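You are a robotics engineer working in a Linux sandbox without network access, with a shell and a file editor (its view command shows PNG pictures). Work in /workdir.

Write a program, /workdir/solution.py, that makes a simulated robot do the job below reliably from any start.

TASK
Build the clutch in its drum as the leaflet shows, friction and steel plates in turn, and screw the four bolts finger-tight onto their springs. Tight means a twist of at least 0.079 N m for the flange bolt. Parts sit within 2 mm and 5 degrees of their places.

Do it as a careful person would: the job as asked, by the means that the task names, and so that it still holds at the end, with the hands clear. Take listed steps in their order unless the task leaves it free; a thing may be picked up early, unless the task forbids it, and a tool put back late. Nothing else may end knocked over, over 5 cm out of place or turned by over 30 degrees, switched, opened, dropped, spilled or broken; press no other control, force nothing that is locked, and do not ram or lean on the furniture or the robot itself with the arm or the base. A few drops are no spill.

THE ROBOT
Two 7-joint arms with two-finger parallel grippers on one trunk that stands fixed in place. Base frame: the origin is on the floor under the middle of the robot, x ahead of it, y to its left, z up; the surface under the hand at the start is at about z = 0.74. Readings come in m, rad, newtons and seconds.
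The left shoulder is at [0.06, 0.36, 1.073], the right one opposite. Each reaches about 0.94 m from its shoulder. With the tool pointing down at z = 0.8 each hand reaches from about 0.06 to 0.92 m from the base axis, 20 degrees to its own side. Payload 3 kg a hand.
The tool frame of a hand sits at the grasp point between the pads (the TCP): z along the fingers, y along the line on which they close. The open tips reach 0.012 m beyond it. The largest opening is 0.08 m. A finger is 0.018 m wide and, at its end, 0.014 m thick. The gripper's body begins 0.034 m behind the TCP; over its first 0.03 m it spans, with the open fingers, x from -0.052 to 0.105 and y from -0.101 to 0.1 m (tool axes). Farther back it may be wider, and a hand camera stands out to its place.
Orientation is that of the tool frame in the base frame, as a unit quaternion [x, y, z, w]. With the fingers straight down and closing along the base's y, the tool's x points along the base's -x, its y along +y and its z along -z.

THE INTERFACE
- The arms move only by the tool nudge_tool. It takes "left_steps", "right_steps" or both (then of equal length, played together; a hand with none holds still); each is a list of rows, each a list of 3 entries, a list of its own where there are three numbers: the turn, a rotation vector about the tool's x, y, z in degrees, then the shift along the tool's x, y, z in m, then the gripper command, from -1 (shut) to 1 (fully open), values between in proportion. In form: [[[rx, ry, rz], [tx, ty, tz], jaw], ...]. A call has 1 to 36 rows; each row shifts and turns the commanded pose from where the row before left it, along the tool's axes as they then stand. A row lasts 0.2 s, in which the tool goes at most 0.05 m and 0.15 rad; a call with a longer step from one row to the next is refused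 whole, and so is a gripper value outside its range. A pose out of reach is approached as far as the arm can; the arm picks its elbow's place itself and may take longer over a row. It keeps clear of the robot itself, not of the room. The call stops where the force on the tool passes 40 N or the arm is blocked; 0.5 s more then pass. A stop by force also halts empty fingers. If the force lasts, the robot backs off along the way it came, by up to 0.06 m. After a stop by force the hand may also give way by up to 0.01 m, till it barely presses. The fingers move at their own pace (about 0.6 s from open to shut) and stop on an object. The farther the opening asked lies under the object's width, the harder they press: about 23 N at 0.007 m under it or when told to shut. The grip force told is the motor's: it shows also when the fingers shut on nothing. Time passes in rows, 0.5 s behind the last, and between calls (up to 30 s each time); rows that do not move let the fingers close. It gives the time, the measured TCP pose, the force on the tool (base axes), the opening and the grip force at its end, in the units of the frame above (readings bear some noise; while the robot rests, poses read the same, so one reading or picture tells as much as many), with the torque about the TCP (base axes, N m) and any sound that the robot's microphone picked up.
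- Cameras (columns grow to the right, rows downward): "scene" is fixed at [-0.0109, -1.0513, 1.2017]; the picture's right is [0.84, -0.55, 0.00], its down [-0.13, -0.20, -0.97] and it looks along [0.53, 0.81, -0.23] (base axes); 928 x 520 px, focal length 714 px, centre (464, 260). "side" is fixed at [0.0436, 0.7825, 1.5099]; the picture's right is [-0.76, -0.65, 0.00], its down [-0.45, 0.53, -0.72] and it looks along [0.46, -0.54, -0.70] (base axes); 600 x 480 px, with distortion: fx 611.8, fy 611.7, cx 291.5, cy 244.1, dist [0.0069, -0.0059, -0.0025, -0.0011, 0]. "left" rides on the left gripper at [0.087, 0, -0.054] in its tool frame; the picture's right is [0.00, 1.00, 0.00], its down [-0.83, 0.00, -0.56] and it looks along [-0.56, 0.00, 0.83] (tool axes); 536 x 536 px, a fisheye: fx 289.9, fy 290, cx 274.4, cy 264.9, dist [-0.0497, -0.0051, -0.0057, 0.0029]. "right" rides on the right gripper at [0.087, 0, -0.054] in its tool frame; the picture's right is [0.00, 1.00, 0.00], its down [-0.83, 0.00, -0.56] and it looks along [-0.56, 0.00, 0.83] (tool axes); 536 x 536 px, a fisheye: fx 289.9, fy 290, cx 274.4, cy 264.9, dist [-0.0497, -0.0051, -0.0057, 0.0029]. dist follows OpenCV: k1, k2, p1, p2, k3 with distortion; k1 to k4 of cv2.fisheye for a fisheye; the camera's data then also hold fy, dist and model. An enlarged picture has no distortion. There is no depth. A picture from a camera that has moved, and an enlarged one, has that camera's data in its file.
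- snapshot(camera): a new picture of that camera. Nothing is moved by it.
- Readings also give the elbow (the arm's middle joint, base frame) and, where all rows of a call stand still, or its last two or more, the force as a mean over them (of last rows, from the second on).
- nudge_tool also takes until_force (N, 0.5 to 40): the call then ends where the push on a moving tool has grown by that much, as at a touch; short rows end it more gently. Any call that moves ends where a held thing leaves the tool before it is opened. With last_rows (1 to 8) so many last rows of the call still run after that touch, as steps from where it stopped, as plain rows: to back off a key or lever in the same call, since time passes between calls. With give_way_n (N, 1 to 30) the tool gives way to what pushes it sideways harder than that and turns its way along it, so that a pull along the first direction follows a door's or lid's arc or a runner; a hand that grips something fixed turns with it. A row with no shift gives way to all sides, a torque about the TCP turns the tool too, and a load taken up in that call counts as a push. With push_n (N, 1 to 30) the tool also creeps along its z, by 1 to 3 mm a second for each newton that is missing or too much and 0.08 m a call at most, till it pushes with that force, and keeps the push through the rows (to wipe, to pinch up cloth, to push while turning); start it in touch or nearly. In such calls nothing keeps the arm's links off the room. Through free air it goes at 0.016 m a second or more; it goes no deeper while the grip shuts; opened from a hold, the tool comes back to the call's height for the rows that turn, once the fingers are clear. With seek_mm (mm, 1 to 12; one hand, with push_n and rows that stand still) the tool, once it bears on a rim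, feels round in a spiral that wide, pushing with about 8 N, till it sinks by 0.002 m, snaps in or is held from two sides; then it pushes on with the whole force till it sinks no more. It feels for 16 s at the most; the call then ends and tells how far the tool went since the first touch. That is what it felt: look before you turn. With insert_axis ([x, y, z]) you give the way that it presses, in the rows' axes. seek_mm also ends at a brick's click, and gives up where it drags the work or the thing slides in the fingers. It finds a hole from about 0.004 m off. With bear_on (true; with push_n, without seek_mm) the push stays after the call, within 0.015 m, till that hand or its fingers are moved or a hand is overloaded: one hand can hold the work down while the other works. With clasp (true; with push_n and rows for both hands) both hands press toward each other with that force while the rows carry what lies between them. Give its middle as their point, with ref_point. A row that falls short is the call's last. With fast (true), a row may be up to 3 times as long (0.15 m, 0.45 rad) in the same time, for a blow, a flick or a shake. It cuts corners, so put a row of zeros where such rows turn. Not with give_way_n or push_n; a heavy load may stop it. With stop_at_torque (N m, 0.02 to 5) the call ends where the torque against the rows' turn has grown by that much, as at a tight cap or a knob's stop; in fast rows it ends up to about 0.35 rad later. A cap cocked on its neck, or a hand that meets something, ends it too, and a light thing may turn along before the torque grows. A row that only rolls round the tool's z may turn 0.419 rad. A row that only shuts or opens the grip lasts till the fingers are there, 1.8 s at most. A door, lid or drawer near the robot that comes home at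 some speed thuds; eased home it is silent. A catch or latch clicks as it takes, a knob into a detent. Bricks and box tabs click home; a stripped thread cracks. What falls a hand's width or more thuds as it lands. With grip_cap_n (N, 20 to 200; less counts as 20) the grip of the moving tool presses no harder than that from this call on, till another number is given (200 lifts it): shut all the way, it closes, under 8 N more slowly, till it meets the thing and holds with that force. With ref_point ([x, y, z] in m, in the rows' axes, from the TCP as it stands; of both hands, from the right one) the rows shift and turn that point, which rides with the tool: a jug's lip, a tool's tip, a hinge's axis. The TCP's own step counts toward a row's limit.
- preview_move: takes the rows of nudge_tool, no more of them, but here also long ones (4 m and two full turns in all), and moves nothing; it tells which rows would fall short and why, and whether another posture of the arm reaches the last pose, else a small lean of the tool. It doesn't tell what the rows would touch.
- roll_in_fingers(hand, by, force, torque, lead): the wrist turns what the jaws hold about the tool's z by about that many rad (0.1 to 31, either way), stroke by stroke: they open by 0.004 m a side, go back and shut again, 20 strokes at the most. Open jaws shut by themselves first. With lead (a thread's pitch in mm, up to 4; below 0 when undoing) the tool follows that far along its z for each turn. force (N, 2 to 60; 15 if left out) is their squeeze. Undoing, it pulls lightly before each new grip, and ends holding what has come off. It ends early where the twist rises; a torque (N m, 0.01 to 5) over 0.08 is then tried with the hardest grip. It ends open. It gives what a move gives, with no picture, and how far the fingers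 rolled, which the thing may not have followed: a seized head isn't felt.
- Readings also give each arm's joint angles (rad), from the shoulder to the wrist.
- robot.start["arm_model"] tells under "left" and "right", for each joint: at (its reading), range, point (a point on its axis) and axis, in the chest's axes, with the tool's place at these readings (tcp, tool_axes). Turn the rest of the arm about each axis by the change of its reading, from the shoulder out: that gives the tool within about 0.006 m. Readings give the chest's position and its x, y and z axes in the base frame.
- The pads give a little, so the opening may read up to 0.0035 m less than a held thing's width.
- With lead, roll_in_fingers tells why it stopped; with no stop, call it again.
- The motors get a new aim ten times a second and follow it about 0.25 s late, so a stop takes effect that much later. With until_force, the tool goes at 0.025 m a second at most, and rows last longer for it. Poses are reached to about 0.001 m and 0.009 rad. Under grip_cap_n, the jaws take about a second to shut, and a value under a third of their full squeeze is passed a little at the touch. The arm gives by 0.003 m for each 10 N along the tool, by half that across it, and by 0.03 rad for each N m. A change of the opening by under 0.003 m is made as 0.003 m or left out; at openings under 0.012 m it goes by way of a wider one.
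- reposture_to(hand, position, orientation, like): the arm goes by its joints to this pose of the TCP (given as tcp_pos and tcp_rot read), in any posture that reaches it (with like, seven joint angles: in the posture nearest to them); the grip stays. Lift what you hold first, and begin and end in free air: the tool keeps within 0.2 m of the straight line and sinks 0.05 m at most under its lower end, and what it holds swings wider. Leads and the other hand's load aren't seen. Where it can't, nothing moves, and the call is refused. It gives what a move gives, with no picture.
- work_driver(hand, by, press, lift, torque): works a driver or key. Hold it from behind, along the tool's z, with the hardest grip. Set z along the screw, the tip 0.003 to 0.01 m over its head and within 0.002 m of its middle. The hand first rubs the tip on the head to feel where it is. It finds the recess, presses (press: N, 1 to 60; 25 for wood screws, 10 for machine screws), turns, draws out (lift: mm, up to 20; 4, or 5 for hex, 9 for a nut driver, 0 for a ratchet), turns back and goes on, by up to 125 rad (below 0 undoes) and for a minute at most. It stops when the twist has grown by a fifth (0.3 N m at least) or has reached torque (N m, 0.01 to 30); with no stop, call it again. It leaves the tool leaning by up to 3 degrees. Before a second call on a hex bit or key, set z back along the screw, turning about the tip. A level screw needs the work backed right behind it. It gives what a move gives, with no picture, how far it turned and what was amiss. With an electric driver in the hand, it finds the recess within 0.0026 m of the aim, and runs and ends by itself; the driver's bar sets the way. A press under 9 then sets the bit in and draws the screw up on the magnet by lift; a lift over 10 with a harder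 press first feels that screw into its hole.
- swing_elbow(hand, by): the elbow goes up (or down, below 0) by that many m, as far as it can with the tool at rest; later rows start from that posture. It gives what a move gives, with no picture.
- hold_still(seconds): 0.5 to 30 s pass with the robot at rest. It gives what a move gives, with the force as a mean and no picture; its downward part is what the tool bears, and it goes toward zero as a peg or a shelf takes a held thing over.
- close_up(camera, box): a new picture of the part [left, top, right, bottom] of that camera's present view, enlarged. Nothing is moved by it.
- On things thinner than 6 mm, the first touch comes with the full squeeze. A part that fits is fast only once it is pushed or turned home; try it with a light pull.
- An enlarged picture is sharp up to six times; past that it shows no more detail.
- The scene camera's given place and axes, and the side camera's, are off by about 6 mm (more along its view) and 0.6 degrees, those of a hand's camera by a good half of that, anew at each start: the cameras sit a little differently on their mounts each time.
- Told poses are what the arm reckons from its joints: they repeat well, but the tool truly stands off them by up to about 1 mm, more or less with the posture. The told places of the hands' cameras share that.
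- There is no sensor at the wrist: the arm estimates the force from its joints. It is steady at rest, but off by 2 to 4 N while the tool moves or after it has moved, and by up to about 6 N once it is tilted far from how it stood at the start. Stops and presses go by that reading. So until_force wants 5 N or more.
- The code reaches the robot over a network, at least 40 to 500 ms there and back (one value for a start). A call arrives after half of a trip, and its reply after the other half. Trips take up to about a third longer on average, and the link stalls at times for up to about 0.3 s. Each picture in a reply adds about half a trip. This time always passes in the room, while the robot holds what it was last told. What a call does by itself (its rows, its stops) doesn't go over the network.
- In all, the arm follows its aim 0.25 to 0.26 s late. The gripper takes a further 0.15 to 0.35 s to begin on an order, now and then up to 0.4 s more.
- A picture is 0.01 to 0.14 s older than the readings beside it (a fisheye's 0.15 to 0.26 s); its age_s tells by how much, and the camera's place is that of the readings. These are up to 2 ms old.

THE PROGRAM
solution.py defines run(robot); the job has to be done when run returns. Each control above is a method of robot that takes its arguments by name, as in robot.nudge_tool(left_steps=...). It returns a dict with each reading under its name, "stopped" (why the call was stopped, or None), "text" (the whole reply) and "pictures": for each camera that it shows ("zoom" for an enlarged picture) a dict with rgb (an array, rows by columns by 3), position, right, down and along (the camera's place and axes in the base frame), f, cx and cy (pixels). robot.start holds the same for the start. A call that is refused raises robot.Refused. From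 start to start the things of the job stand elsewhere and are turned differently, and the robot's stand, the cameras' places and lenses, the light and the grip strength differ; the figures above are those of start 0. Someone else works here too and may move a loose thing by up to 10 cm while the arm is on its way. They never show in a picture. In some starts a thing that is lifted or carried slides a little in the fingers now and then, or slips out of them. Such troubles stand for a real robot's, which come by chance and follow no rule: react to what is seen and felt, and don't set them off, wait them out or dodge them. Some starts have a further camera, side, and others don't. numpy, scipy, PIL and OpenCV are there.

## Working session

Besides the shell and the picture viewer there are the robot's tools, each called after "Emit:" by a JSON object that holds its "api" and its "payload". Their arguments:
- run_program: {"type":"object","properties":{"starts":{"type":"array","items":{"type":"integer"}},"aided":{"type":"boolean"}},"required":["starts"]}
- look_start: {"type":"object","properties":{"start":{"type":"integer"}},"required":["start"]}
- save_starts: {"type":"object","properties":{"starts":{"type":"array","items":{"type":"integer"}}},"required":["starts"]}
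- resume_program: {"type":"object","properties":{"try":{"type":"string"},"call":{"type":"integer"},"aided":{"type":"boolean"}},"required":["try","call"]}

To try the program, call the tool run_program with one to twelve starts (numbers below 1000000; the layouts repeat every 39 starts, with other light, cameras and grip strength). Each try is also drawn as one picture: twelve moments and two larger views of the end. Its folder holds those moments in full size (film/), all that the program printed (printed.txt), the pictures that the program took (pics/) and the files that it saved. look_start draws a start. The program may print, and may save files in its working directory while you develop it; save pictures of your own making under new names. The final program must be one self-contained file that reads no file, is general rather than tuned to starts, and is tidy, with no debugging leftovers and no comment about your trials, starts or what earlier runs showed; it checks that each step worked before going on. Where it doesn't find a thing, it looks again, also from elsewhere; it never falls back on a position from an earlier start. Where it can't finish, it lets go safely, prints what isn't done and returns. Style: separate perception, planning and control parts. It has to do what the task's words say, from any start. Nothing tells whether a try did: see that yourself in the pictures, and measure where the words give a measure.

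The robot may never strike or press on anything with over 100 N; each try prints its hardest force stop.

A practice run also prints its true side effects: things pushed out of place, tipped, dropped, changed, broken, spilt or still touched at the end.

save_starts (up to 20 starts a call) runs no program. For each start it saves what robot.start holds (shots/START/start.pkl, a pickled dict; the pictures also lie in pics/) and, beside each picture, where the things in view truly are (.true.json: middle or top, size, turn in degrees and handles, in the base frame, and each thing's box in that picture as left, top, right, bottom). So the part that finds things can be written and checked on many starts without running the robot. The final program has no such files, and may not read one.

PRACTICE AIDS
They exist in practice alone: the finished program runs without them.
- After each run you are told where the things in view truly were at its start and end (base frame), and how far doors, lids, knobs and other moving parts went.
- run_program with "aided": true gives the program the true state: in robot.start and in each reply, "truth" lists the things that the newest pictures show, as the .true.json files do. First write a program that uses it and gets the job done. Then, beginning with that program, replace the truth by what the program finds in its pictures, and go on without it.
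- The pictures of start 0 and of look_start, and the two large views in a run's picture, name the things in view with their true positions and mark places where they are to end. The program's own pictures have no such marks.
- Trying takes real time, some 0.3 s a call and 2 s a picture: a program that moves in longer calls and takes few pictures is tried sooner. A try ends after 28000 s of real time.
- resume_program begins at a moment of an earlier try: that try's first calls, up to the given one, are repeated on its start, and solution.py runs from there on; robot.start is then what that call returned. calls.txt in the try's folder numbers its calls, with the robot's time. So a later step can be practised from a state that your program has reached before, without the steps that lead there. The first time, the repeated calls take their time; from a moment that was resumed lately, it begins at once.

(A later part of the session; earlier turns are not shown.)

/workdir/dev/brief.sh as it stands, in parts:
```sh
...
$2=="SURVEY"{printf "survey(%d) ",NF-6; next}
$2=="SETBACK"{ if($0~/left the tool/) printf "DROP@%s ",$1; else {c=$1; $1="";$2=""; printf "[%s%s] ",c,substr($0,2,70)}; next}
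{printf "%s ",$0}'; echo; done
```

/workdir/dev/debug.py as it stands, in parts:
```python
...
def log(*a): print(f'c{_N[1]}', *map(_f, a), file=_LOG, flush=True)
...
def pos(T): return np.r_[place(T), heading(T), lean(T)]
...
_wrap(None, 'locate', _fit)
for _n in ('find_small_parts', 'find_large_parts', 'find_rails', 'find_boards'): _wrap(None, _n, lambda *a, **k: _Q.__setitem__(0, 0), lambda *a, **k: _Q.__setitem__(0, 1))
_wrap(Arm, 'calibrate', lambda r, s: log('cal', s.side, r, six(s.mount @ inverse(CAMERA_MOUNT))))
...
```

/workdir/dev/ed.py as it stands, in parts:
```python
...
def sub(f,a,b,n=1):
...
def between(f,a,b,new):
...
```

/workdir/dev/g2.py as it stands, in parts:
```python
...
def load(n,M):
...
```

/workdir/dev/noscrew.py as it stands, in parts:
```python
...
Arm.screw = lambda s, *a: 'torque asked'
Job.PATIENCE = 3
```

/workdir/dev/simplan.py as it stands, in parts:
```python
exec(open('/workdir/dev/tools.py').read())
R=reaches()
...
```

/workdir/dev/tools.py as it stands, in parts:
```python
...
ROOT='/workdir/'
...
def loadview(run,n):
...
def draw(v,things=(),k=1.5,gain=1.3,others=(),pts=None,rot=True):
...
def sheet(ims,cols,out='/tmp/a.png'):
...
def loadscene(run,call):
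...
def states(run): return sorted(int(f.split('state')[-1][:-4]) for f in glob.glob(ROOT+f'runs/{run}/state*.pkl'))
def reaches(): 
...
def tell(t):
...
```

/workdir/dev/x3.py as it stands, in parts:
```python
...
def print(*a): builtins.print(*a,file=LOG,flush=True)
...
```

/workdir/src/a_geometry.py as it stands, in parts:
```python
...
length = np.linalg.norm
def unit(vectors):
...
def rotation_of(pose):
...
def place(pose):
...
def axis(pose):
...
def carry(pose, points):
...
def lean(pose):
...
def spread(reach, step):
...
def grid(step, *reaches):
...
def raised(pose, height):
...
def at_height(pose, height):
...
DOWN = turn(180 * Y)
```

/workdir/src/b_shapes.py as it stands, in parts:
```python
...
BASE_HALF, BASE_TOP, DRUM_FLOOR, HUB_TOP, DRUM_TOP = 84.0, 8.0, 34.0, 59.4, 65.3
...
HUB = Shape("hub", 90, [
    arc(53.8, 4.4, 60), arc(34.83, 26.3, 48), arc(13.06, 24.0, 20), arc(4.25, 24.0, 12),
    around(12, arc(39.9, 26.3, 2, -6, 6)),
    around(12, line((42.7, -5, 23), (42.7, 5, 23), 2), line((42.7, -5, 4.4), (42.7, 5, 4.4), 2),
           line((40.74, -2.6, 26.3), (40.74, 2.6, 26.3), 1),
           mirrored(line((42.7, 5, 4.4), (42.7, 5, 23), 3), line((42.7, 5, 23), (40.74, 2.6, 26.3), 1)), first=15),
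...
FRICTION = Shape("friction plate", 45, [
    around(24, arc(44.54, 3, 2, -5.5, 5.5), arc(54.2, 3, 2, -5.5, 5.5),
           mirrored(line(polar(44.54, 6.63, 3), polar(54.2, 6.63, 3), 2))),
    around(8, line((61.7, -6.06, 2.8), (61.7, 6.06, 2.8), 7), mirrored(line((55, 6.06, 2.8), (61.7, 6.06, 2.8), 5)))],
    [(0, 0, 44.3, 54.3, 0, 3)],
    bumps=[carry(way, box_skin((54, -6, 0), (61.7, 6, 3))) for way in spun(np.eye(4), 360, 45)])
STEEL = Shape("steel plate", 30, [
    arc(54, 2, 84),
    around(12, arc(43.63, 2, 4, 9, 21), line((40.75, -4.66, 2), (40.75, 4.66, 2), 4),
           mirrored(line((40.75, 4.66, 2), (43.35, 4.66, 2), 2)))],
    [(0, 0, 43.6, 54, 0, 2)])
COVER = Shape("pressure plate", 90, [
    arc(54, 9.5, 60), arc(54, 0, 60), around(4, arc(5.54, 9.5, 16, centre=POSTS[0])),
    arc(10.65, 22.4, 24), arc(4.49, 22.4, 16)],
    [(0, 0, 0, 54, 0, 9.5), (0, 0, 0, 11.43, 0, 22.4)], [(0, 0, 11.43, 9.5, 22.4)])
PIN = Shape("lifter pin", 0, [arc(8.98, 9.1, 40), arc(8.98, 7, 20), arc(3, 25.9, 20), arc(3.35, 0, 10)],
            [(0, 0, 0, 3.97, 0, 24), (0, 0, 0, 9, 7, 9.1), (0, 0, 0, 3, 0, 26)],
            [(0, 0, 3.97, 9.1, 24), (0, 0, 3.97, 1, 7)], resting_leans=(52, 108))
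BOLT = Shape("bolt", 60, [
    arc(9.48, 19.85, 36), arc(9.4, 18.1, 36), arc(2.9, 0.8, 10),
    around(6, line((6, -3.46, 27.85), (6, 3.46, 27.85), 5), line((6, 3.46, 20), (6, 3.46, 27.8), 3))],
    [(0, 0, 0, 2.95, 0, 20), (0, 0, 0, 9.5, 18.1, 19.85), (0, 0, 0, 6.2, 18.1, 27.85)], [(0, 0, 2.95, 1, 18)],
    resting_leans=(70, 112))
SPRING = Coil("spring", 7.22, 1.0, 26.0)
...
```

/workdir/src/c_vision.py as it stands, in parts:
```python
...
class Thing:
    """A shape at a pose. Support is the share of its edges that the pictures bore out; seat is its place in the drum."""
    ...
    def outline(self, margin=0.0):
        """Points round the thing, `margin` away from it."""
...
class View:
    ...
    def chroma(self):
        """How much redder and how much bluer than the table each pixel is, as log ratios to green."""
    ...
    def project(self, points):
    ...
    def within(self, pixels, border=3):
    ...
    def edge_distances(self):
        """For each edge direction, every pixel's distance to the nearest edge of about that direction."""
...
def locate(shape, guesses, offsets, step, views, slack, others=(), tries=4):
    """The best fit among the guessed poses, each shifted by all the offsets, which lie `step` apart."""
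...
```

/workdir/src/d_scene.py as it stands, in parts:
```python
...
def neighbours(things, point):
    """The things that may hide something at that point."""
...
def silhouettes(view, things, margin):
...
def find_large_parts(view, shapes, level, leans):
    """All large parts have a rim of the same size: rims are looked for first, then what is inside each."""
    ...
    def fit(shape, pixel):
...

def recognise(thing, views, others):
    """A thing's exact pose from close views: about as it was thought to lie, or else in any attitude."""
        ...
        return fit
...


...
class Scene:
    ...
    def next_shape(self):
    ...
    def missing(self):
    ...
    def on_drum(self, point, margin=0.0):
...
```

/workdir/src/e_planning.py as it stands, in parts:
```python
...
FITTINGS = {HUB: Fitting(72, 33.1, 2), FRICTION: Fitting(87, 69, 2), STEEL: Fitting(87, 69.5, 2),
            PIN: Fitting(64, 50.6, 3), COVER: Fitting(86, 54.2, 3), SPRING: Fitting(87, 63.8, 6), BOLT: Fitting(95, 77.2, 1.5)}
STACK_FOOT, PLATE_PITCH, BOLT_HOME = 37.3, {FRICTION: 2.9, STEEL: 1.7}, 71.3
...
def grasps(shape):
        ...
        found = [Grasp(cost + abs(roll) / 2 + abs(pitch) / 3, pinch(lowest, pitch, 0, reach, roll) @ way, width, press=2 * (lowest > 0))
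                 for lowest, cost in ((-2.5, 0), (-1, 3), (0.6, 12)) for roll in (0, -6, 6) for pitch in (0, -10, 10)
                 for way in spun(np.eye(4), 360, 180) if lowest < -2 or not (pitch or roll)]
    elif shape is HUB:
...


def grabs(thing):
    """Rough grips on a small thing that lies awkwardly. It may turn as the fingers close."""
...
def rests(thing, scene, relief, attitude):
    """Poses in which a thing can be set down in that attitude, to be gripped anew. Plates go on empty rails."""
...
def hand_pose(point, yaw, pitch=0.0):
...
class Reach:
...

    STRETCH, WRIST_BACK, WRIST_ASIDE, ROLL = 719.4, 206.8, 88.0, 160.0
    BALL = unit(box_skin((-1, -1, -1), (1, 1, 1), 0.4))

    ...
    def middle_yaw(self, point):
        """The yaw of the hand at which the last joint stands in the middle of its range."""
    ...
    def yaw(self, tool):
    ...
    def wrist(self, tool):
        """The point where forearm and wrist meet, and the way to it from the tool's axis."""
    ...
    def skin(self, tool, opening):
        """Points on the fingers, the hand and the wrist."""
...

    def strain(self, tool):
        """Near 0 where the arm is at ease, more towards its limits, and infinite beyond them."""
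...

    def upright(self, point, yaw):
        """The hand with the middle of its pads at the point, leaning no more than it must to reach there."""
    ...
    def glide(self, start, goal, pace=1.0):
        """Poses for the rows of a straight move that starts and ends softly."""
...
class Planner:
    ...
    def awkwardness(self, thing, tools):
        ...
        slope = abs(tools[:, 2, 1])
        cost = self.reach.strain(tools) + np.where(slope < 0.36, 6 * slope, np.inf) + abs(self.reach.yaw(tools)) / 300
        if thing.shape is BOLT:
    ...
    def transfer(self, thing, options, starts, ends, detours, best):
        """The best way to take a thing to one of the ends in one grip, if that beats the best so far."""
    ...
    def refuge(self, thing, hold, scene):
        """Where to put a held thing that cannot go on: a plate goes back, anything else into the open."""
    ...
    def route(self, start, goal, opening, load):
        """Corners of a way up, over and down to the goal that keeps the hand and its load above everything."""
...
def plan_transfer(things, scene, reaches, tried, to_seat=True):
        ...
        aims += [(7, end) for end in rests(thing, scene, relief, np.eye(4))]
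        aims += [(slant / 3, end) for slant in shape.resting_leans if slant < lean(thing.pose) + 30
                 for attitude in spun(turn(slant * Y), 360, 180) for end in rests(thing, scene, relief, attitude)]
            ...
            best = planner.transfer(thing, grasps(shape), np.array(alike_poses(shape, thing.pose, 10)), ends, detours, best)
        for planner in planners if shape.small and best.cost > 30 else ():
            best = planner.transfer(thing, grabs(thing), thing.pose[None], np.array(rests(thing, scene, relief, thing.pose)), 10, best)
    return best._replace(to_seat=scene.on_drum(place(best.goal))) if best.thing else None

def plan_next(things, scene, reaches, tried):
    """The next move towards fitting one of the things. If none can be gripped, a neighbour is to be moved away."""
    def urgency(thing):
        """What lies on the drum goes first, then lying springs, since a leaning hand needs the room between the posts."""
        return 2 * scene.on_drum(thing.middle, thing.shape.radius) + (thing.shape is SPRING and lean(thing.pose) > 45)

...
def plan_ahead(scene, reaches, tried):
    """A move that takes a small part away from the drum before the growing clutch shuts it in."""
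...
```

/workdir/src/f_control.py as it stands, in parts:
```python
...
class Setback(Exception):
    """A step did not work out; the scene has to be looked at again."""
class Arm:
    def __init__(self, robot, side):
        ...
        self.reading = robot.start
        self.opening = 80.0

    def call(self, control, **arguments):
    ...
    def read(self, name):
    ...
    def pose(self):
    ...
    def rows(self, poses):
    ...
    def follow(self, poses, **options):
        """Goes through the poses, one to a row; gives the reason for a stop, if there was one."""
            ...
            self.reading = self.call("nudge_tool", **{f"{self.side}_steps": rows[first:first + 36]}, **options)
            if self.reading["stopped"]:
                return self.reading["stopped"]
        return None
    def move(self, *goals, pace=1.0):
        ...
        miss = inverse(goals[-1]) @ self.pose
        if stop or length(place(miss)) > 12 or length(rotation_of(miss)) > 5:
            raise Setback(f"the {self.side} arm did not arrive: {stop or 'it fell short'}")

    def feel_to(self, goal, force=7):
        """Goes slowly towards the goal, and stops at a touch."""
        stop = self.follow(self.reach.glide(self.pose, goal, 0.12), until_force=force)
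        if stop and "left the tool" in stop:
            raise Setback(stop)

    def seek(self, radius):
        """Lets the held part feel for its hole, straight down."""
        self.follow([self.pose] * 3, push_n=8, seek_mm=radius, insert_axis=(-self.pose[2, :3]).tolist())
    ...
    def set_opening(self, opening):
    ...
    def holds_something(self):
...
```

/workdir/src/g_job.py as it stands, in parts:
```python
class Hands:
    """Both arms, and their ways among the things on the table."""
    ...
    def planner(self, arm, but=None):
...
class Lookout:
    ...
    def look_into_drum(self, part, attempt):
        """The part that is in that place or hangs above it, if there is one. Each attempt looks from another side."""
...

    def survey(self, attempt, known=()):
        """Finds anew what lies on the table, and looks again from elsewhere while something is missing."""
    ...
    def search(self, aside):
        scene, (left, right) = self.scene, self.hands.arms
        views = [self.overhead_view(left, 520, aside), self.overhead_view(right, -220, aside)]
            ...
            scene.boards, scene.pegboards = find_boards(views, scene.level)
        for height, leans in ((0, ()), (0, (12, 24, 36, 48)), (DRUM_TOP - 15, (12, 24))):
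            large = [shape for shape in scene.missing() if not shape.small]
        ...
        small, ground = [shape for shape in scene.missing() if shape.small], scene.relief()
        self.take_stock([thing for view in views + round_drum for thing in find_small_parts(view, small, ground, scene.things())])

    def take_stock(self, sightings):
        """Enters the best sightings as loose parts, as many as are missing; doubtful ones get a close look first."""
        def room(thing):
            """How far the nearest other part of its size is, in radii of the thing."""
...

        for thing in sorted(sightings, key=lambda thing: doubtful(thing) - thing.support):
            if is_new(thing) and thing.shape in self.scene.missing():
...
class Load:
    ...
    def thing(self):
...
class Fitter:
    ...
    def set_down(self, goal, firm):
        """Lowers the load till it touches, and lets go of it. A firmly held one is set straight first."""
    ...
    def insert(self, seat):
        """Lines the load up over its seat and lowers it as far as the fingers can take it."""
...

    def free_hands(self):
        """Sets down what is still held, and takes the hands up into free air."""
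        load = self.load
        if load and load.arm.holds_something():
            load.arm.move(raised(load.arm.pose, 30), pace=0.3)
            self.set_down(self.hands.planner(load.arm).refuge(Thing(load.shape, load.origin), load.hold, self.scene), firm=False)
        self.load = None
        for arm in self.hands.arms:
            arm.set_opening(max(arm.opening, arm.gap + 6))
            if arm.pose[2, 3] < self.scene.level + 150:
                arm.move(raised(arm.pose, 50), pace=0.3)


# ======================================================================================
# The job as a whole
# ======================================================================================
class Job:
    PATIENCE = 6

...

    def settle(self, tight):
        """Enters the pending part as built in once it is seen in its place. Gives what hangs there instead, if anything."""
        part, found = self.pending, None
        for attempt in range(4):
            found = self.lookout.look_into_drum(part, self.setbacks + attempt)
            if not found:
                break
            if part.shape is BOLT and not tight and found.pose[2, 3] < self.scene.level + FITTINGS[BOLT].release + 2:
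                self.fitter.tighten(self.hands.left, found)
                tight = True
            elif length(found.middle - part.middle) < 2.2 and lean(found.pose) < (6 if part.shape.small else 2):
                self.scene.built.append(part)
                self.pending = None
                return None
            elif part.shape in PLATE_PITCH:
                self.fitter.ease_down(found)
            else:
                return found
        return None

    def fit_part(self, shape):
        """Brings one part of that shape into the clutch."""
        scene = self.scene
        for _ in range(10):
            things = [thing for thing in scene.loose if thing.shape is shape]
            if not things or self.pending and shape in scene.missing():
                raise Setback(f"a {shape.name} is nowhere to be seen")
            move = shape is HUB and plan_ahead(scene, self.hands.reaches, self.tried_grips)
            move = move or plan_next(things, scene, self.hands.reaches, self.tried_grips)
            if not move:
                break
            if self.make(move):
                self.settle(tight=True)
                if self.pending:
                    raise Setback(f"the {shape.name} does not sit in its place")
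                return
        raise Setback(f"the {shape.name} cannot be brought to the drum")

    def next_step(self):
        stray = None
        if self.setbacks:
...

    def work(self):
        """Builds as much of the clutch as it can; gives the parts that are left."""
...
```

```bash
cd /workdir; python - <<'EOF'
import pickle,numpy as np
np.set_printoptions(precision=3,suppress=True,linewidth=200)
s=pickle.load(open('shots/0/start.pkl','rb'))
for side in ('left','right'):
  m=s['arm_model'][side]
  for k in m:
    if side=='left' or k in('range',): print(side,k,np.array(m[k]).tolist())
EOF
cat runs/021_*/log.txt | grep "feel l" | sed -E 's/.* j \((.*)\)/\1/' | python -c "
import sys,numpy as np
np.set_printoptions(precision=1,suppress=True)
J=np.loadtxt(sys.stdin); print(len(J)); print(np.percentile(J,[0,2,10,50,90,98,100],axis=0))"
```

```text
left at [0.20019, 0.17994, 0.09512, 1.86646, -0.02147, 1.09327, 0.29479]
left range [[-2.86234, 2.86234], [-1.72788, 1.72788], [-2.86234, 2.86234], [0.10472, 3.03687], [-2.86234, 2.86234], [-0.57596, 3.12414], [-3.64774, 2.07694]]
left point [[0.06, 0.36, 0.0], [0.06, 0.36, 0.0], [0.1154, 0.3488, 0.3109], [0.1931, 0.325, 0.2962], [0.5556, 0.2135, 0.1941], [0.5556, 0.2135, 0.1941], [0.6399, 0.1874, 0.0873]]
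left axis [[0.0, 0.0, -1.0], [0.1988, 0.98, 0.0], [-0.1754, 0.0356, -0.9839], [0.2895, 0.957, -0.017], [-0.8491, 0.2649, 0.457], [0.2989, 0.9543, 0.002], [-0.0033, -0.0011, 1.0]]
left slides [False, False, False, False, False, False, False]
left tcp [0.6402, 0.1875, -0.0127]
left tool_axes [[-1.0, 0.0088, -0.0032], [0.0088, 1.0, 0.0011], [0.0033, 0.0011, -1.0]]
right range [[-2.86234, 2.86234], [-1.72788, 1.72788], [-2.86234, 2.86234], [0.10472, 3.03687], [-2.86234, 2.86234], [-0.57596, 3.12414], [-3.64774, 2.07694]]
251
[[-0.7  0.3 -0.8  0.7 -2.5 -0.6 -3.2]
 [-0.4  0.4 -0.6  0.8 -0.9  0.  -1.8]
 [-0.1  0.5 -0.3  1.  -0.5  0.3 -1.4]
 [ 0.3  0.9  0.   1.4  0.   0.8  0.2]
 [ 0.7  1.1  0.4  2.4  0.3  1.   1. ]
 [ 1.   1.3  0.8  2.6  0.6  1.2  1.3]
 [ 1.9  1.5  1.   2.8  2.3  1.3  1.5]]
```

```bash
cd /workdir; cat > /tmp/e.py <<'EOF'
import sys; sys.path.insert(0,'/workdir/dev')
from ed import *
p='src/e_planning.py'
sub(p,"    STRETCH, WRIST_BACK, WRIST_ASIDE, ROLL = 719.4, 206.8, 88.0, 160.0\n","    UPPER_ARM, FOREARM, STRETCH, WRIST_BACK, WRIST_ASIDE, ROLL = 326.6, 392.8, 719.4, 206.8, 88.0, 160.0\n")
between(p,"    def strain(self, tool):","    def upright",'''    def bend(self, tool):
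        """By how much the hand is bent in from the forearm when the elbow is up. Below 0 the wrist may flip over."""
        outward = unit((place(tool) - self.shoulder) * (1, 1, 0))
        tilt = np.arctan2((axis(tool) * outward).sum(-1), -tool[..., 2, 2])
        ahead = ((place(tool) - self.shoulder) * outward).sum(-1) - self.WRIST_BACK * np.sin(tilt) - self.WRIST_ASIDE * np.cos(tilt)
        above = tool[..., 2, 3] - self.shoulder[2] - self.WRIST_BACK * tool[..., 2, 2] - self.WRIST_ASIDE * np.sin(tilt)
        away = np.hypot(ahead, above)
        fold = np.arccos(np.clip((self.FOREARM ** 2 + away ** 2 - self.UPPER_ARM ** 2) / (2 * self.FOREARM * away), -1, 1))
        return 77.9 + np.degrees(np.arctan2(above, ahead) - fold - tilt)

    def strain(self, tool):
        """Near 0 where the arm is at ease, more towards its limits, and infinite beyond them."""
        tilt, spare = lean(tool @ DOWN), self.STRETCH - length(self.wrist(tool)[0] - self.shoulder, axis=-1)
        roll, bend = abs(self.yaw(tool) - self.middle_yaw(place(tool))) + tilt / 3, self.bend(tool)
        return np.where((spare < 3) | (roll > self.ROLL) | (tilt > 64) | (bend < 0), np.inf,
                        25 / np.maximum(3, spare) + np.maximum(0, roll - 120) / 30 + (tilt / 40) ** 2 + np.maximum(0, 15 - bend) / 6)

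''')
sub(p,"for pitch in (0, -10, 10)\n","for pitch in spread(30, 10)\n")
sub(p,"np.where(slope < 0.36, 6 * slope, np.inf)","np.where(thing.shape.small & (slope > 0.36), np.inf, 6 * slope)")
sub(p,"aims += [(slant / 3, end) for","aims += [(slant / 3 - 2 * end[0, 2], end) for")
sub(p,'''        for planner in planners if shape.small and best.cost > 30 else ():
            best = planner.transfer(thing, grabs(thing), thing.pose[None], np.array(rests(thing, scene, relief, thing.pose)), 10, best)''',
'''        for planner in planners if shape.small and best.cost > 30 else ():
            ends = np.reshape(rests(thing, scene, relief, thing.pose), (-1, 4, 4))
            best = planner.transfer(thing, grabs(thing), thing.pose[None], ends, 12 - 2 * ends[:, 0, 2], best)''')
sub(p,'''        """What lies on the drum goes first, then lying springs, since a leaning hand needs the room between the posts."""
        return 2 * scene.on_drum(thing.middle, thing.shape.radius) + (thing.shape is SPRING and lean(thing.pose) > 45)''',
'''        """What lies on the drum goes first, then stray plates, and lying springs, which need the room between the posts."""
        stray = thing.shape in PLATE_PITCH and all(length(thing.middle - place(rails.pose)) > 15 for rails in scene.rails)
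        return 2 * scene.on_drum(thing.middle, thing.shape.radius) + (stray or thing.shape is SPRING and lean(thing.pose) > 45)''')
c='src/f_control.py'
sub(c,'''            if self.reading["stopped"]:
                return''','''            if "left the tool" in (self.reading["stopped"] or ""):
                raise Setback(f"a part slipped out of the {self.side} hand")
            if self.reading["stopped"]:
                return''')
sub(c,'''        stop = self.follow(self.reach.glide(self.pose, goal, 0.12), until_force=force)
        if stop and "left the tool" in stop:
            raise Setback(stop)
''','''        self.follow(self.reach.glide(self.pose, goal, 0.12), until_force=force)
''')
sub(c,'''        if stop or length(place(miss)) > 12 or length(rotation_of(miss)) > 5:
            raise Setback(f"the {self.side} arm did not arrive: {stop or 'it fell short'}")
''','''        if stop or length(place(miss)) > 12 or length(rotation_of(miss)) > 5:
            self.cramped = "force" not in (stop or "")
            raise Setback(f"the {self.side} arm did not arrive: {stop or 'it fell short'}")

    def unwind(self, height):
        """Takes the hand up to that height, and the arm back to the posture it started in."""
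        self.follow(self.reach.glide(self.pose, at_height(self.pose, max(height, self.pose[2, 3])), 0.5))
        position, orientation, joints = (list(self.robot.start[f"{self.side}_{name}"]) for name in ("tcp_pos", "tcp_rot", "joint angles"))
        self.cramped = False
        self.reading = self.call("reposture_to", hand=self.side, position=position, orientation=orientation, like=joints)
''')
sub(c,"        self.opening = 80.0\n","        self.opening, self.cramped = 80.0, False\n")
j='src/g_job.py'
between(j,"    def free_hands","\n\n# =====",'''    def free_hands(self):
        """Takes the hands up into free air, and sets down what is still held."""
        if self.load and not self.load.arm.holds_something():
            self.load = None
        load = self.load
        for arm in self.hands.arms:
            if not load or arm is not load.arm:
                arm.set_opening(max(arm.opening, arm.gap + 6 * (arm.opening == 0)))
            if arm.cramped:
                arm.unwind(self.scene.level + 220)
            elif arm.pose[2, 3] < self.scene.level + 130:
                arm.move(raised(arm.pose, 40), pace=0.3)
        if load:
            self.set_down(self.hands.planner(load.arm).refuge(Thing(load.shape, load.origin), load.hold, self.scene), firm=False)
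''')
between(j,"    def survey(","        scene, (left, right)",'''    def survey(self, attempt):
        """Finds anew what lies on the table, and looks again from elsewhere while something that matters is missing."""
        scene = self.scene
        remembered, scene.loose = scene.loose, []
        for aside in np.roll((0, 90, -90), attempt):
            self.search(aside, remembered)
            if scene.next_shape() not in scene.missing() and (scene.built or not scene.missing()):
                break
        if not scene.drum:
            raise Setback("the drum is not in view")

    def search(self, aside, remembered):
''')
sub(j,'''        for height, leans in ((0, ()), (0, (12, 24, 36, 48)), (DRUM_TOP - 15, (12, 24))):''','''        self.take_stock(filter(None, (find_again(thing, views + round_drum, scene.things()) for thing in remembered)))
        for height, leans in ((0, ()), (0, (12, 24, 36, 48, 60)), (DRUM_TOP - 15, (12, 24))):''')
sub(j,"for view in views + round_drum for thing in find_small_parts","for view in views + round_drum if small for thing in find_small_parts")
between(j,"        def room(thing):","        for thing in sorted(sightings",'''        def crowded(thing, room):
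            """Whether another part is that near: any small one as seen from above, or a large one of the same shape."""
            return any(length((thing.middle - other.middle) * (1, 1, not thing.shape.small)) < room
                       for other in self.scene.loose + self.scene.built
                       if other is not thing and (other.shape is thing.shape or other.shape.small and thing.shape.small))

        def is_new(thing):
            return not crowded(thing, 10)

        def doubtful(thing):
            return thing.support < (0.62 if thing.shape.small else 0.5) or lean(thing.pose) > 10 or crowded(thing, 3 * thing.shape.radius ** 0.85 + 10)

''')
sub(j,"crowded(thing, 3 * thing.shape.radius ** 0.85 + 10)","crowded(thing, thing.shape.radius + 18)")
between(j,"    def settle(","    def work(",'''    def settle(self, tight):
        """Helps the pending part home if it hangs, and enters it as built in once it is seen in its place."""
        part, scene = self.pending, self.scene
        for attempt in range(4):
            found = self.lookout.look_into_drum(part, self.setbacks + attempt)
            if not found:
                return
            if part.shape is BOLT and not tight and found.pose[2, 3] < scene.level + FITTINGS[BOLT].release + 2:
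                self.fitter.tighten(self.hands.left, found)
                tight = True
            elif length(found.middle - part.middle) < 2.2 and lean(found.pose) < (6 if part.shape.small else 2):
                scene.built.append(part)
                scene.loose, self.pending = [thing for thing in scene.loose if length(thing.middle - part.middle) > 12], None
                return
            elif part.shape in PLATE_PITCH and attempt < 3:
                self.fitter.ease_down(found)
            else:
                scene.loose.append(found)
                return

    def drum_is_free(self, shape):
        """Whether a plate that went missing on its way is seen not to lie on the stack."""
        lost = self.pending and shape in PLATE_PITCH and shape in self.scene.missing()
        return not lost or self.lookout.look_into_drum(self.scene.built[-1], self.setbacks)

    def fit_part(self, shape):
        """Brings one part of that shape into the clutch."""
        scene = self.scene
        for _ in range(10):
            things = [thing for thing in scene.loose if thing.shape is shape]
            if not things or not self.drum_is_free(shape):
                raise Setback(f"a {shape.name} is nowhere to be seen")
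            move = shape is HUB and plan_ahead(scene, self.hands.reaches, self.tried_grips)
            move = move or plan_next(things, scene, self.hands.reaches, self.tried_grips)
            if not move:
                break
            if self.make(move):
                self.settle(tight=True)
                if self.pending:
                    raise Setback(f"the {shape.name} does not sit in its place")
                return
        raise Setback(f"the {shape.name} cannot be brought to the drum")

    def next_step(self):
        if self.setbacks:
            self.fitter.free_hands()
        if self.pending:
            self.settle(tight=False)
            if not self.pending:
                return
        if self.setbacks or all(thing.shape is not self.scene.next_shape() for thing in self.scene.loose):
            self.lookout.survey(self.setbacks)
        self.fit_part(self.scene.next_shape())

''')
sub(j,"[thing for thing in scene.loose if length(thing.middle - part.middle) > 12], None","[thing for thing in scene.loose if length((thing.middle - part.middle)[:2]) > 10], None")
sub(j,"PATIENCE = 6","PATIENCE = 8")
sub('src/d_scene.py','''def recognise(thing''','''def find_again(thing, views, others):
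    """A thing at about the pose in which it was last seen, if one of the views shows it there."""
    fits = [locate(thing.shape, [thing.pose], grid(1, 4, 4, 0), 1, [view], (2, 2, 0.5, 1, 1, 2), neighbours(others, thing.middle), tries=2)
            for view in views if view.within(view.project(thing.outline())).all()]
    return max((fit for fit in fits if fit.support > 0.35), key=lambda fit: fit.support, default=None)


def recognise(thing''')
sub('dev/debug.py',"'find_rails', 'find_boards')","'find_rails', 'find_boards', 'find_again')")
sub('dev/brief.sh',"/left the tool/","/left the tool|slipped out/")
EOF
python /tmp/e.py; cat > dev/drops.py <<'EOF'
_RNG = np.random.default_rng(); _travel = Hands.travel; _DROPPED = set()
def _travel2(s, arm, goal, load=None):
    n = len(s.scene.built)
    if load and n not in _DROPPED and _RNG.random() < _PDROP.get(load.shape, 0):
        _DROPPED.add(n)
        goals = tuple(s.planner(arm).route(arm.pose, goal, arm.gap, carry(load.hold, load.shape.skin[::20])))
        poses = [pose for a, b in zip((arm.pose,) + goals, goals) for pose in arm.reach.glide(a, b, 0.7)]
        k = int(_RNG.integers(0, len(poses))); rows = arm.rows((poses + 4 * poses[-1:])[:k + 4])
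        for r in rows[k:]: r[2] = min(1, (arm.gap + 9) / 40 - 1)
        for i in range(0, len(rows), 36): arm.reading = arm.call('nudge_tool', **{f'{arm.side}_steps': rows[i:i + 36]})
        log('FORCED', k, len(poses), pos(load.thing.pose)); raise Setback('forced')
    _travel(s, arm, goal, load)
Hands.travel = _travel2
_PDROP = {HUB: .6, FRICTION: .3, STEEL: .4, PIN: .3, COVER: .6, SPRING: .5, BOLT: .5}
EOF
sed -i 's/PATIENCE = 3/PATIENCE = 5/' dev/noscrew.py
cat > /tmp/t.py <<'EOF'
exec(open('/workdir/dev/tools.py').read())
R=reaches(); print(R[0].bend(hand_pose((640,187,1060),0)),R[0].bend(hand_pose((371,180,760),0)),R[0].bend(hand_pose((369,180,760),180,44)),R[0].bend(hand_pose((369,180,760),180,-44)),R[0].bend(hand_pose((689,119,760),0)))
import cProfile,pstats
for run,c,ns,shapes in(('021_start10',260,(98,),[FRICTION]),('021_start4',461,(188,),[FRICTION])):
    sc=loadscene(run,c)
    for n in ns:
        v=loadview(run,n); v.edge_distances()
        t0=time.time(); print([ (t.shape.name[:3],round(f.support,2)) for t in sc.loose if (f:=find_again(t,[v],sc.things(t)))],time.time()-t0)
        for h,l in ((0, ()), (0, (12, 24, 36, 48, 60)), (DRUM_TOP - 15, (12, 24))):
            t0=time.time(); f=find_large_parts(v,shapes,sc.level+h,l); print(h,l,[(pos(t.pose).round(),round(t.support,2)) for t in f],time.time()-t0)
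            for t in f:
                if sc.on_drum(t.middle,80): th=t
    sc.loose=[t for t in sc.loose if length(t.middle-th.middle)>20]+[th]
    print(tell(plan_next([t for t in sc.loose if t.shape is FRICTION],sc,R,[])))
EOF
python /tmp/t.py
```

```text
62.814278431002926 1.8959164170154423 -71.76815727738733 57.37944037564699 36.86771137687855
[('lif', np.float64(0.44)), ('spr', np.float64(0.77)), ('spr', np.float64(0.78)), ('spr', np.float64(0.78)), ('bol', np.float64(0.75)), ('bol', np.float64(0.66)), ('spr', np.float64(0.63)), ('bol', np.float64(0.74))] 1.0138237476348877
0 () [] 0.37094998359680176
0 (12, 24, 36, 48, 60) [(array([ 737.,  198.,  801., -136.,   61.]), np.float64(0.36))] 15.355777740478516
50.3 (12, 24) [(array([740., 200., 801.,   5.,   1.]), np.float64(0.46))] 5.18183970451355
fri(740,200,L1) l c5.1 g3.0 w18 -85/1->0/0 seat
[('fri', np.float64(0.75)), ('spr', np.float64(0.77)), ('bol', np.float64(0.65)), ('bol', np.float64(0.73)), ('bol', np.float64(0.76)), ('spr', np.float64(0.78)), ('spr', np.float64(0.73)), ('bol', np.float64(0.69)), ('lif', np.float64(0.56))] 0.8626973628997803
0 () [] 0.3801565170288086
0 (12, 24, 36, 48, 60) [] 16.28699016571045
50.3 (12, 24) [] 3.611738443374634
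fri(740,200,L1) l c0.9 g0.0 w18 5/1->0/0 seat
```

```bash
cd /workdir; cat > dev/ov.py <<'EOF'
exec(open('/workdir/dev/tools.py').read())
def overheads(run):
    out=[]
    for f in sorted(glob.glob(ROOT+f'runs/{run}/v*.pkl')):
        if os.path.getsize(f)>700000: out.append(int(f[-7:-4]))
    return out
EOF
cat > /tmp/t.py <<'EOF'
exec(open('/workdir/dev/ov.py').read())
ims=[]
for run,k,st in(('021_start9',7,8),('021_start26',5,3),('021_start4',8,7),('021_start37',7,11)):
    O=overheads(run); sc=loadscene(run,states(run)[st]); v=loadview(run,O[k]); print(run,O)
    red,blue=v.chroma(); C=v.colours
    known=[sc.drum,sc.leaflet]+sc.built+sc.pegboards+[t for t in sc.loose if t.shape.small]
    m=((red-blue>0.2)&~C['wood']&~C['red']|C['brown'])&~silhouettes(v,known,5)
    im=draw(v,k=1,rot=False); im[m]=im[m]*.4+(0,150,0); ims.append(cv2.resize(im,None,fx=.55,fy=.55,interpolation=cv2.INTER_AREA))
sheet(ims,4)
EOF
python /tmp/t.py
```

```text
021_start9 [10, 21, 28, 48, 55, 62, 112, 119, 126]
021_start26 [10, 21, 28, 63, 70, 77, 104, 111, 118]
021_start4 [10, 21, 28, 79, 86, 93, 118, 125, 132, 146, 153, 160, 174, 181, 188, 200, 207, 214, 223, 230, 237]
021_start37 [10, 21, 28, 70, 77, 84, 112, 119, 126, 183, 190, 197, 217, 224, 231, 282, 289, 296]
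```

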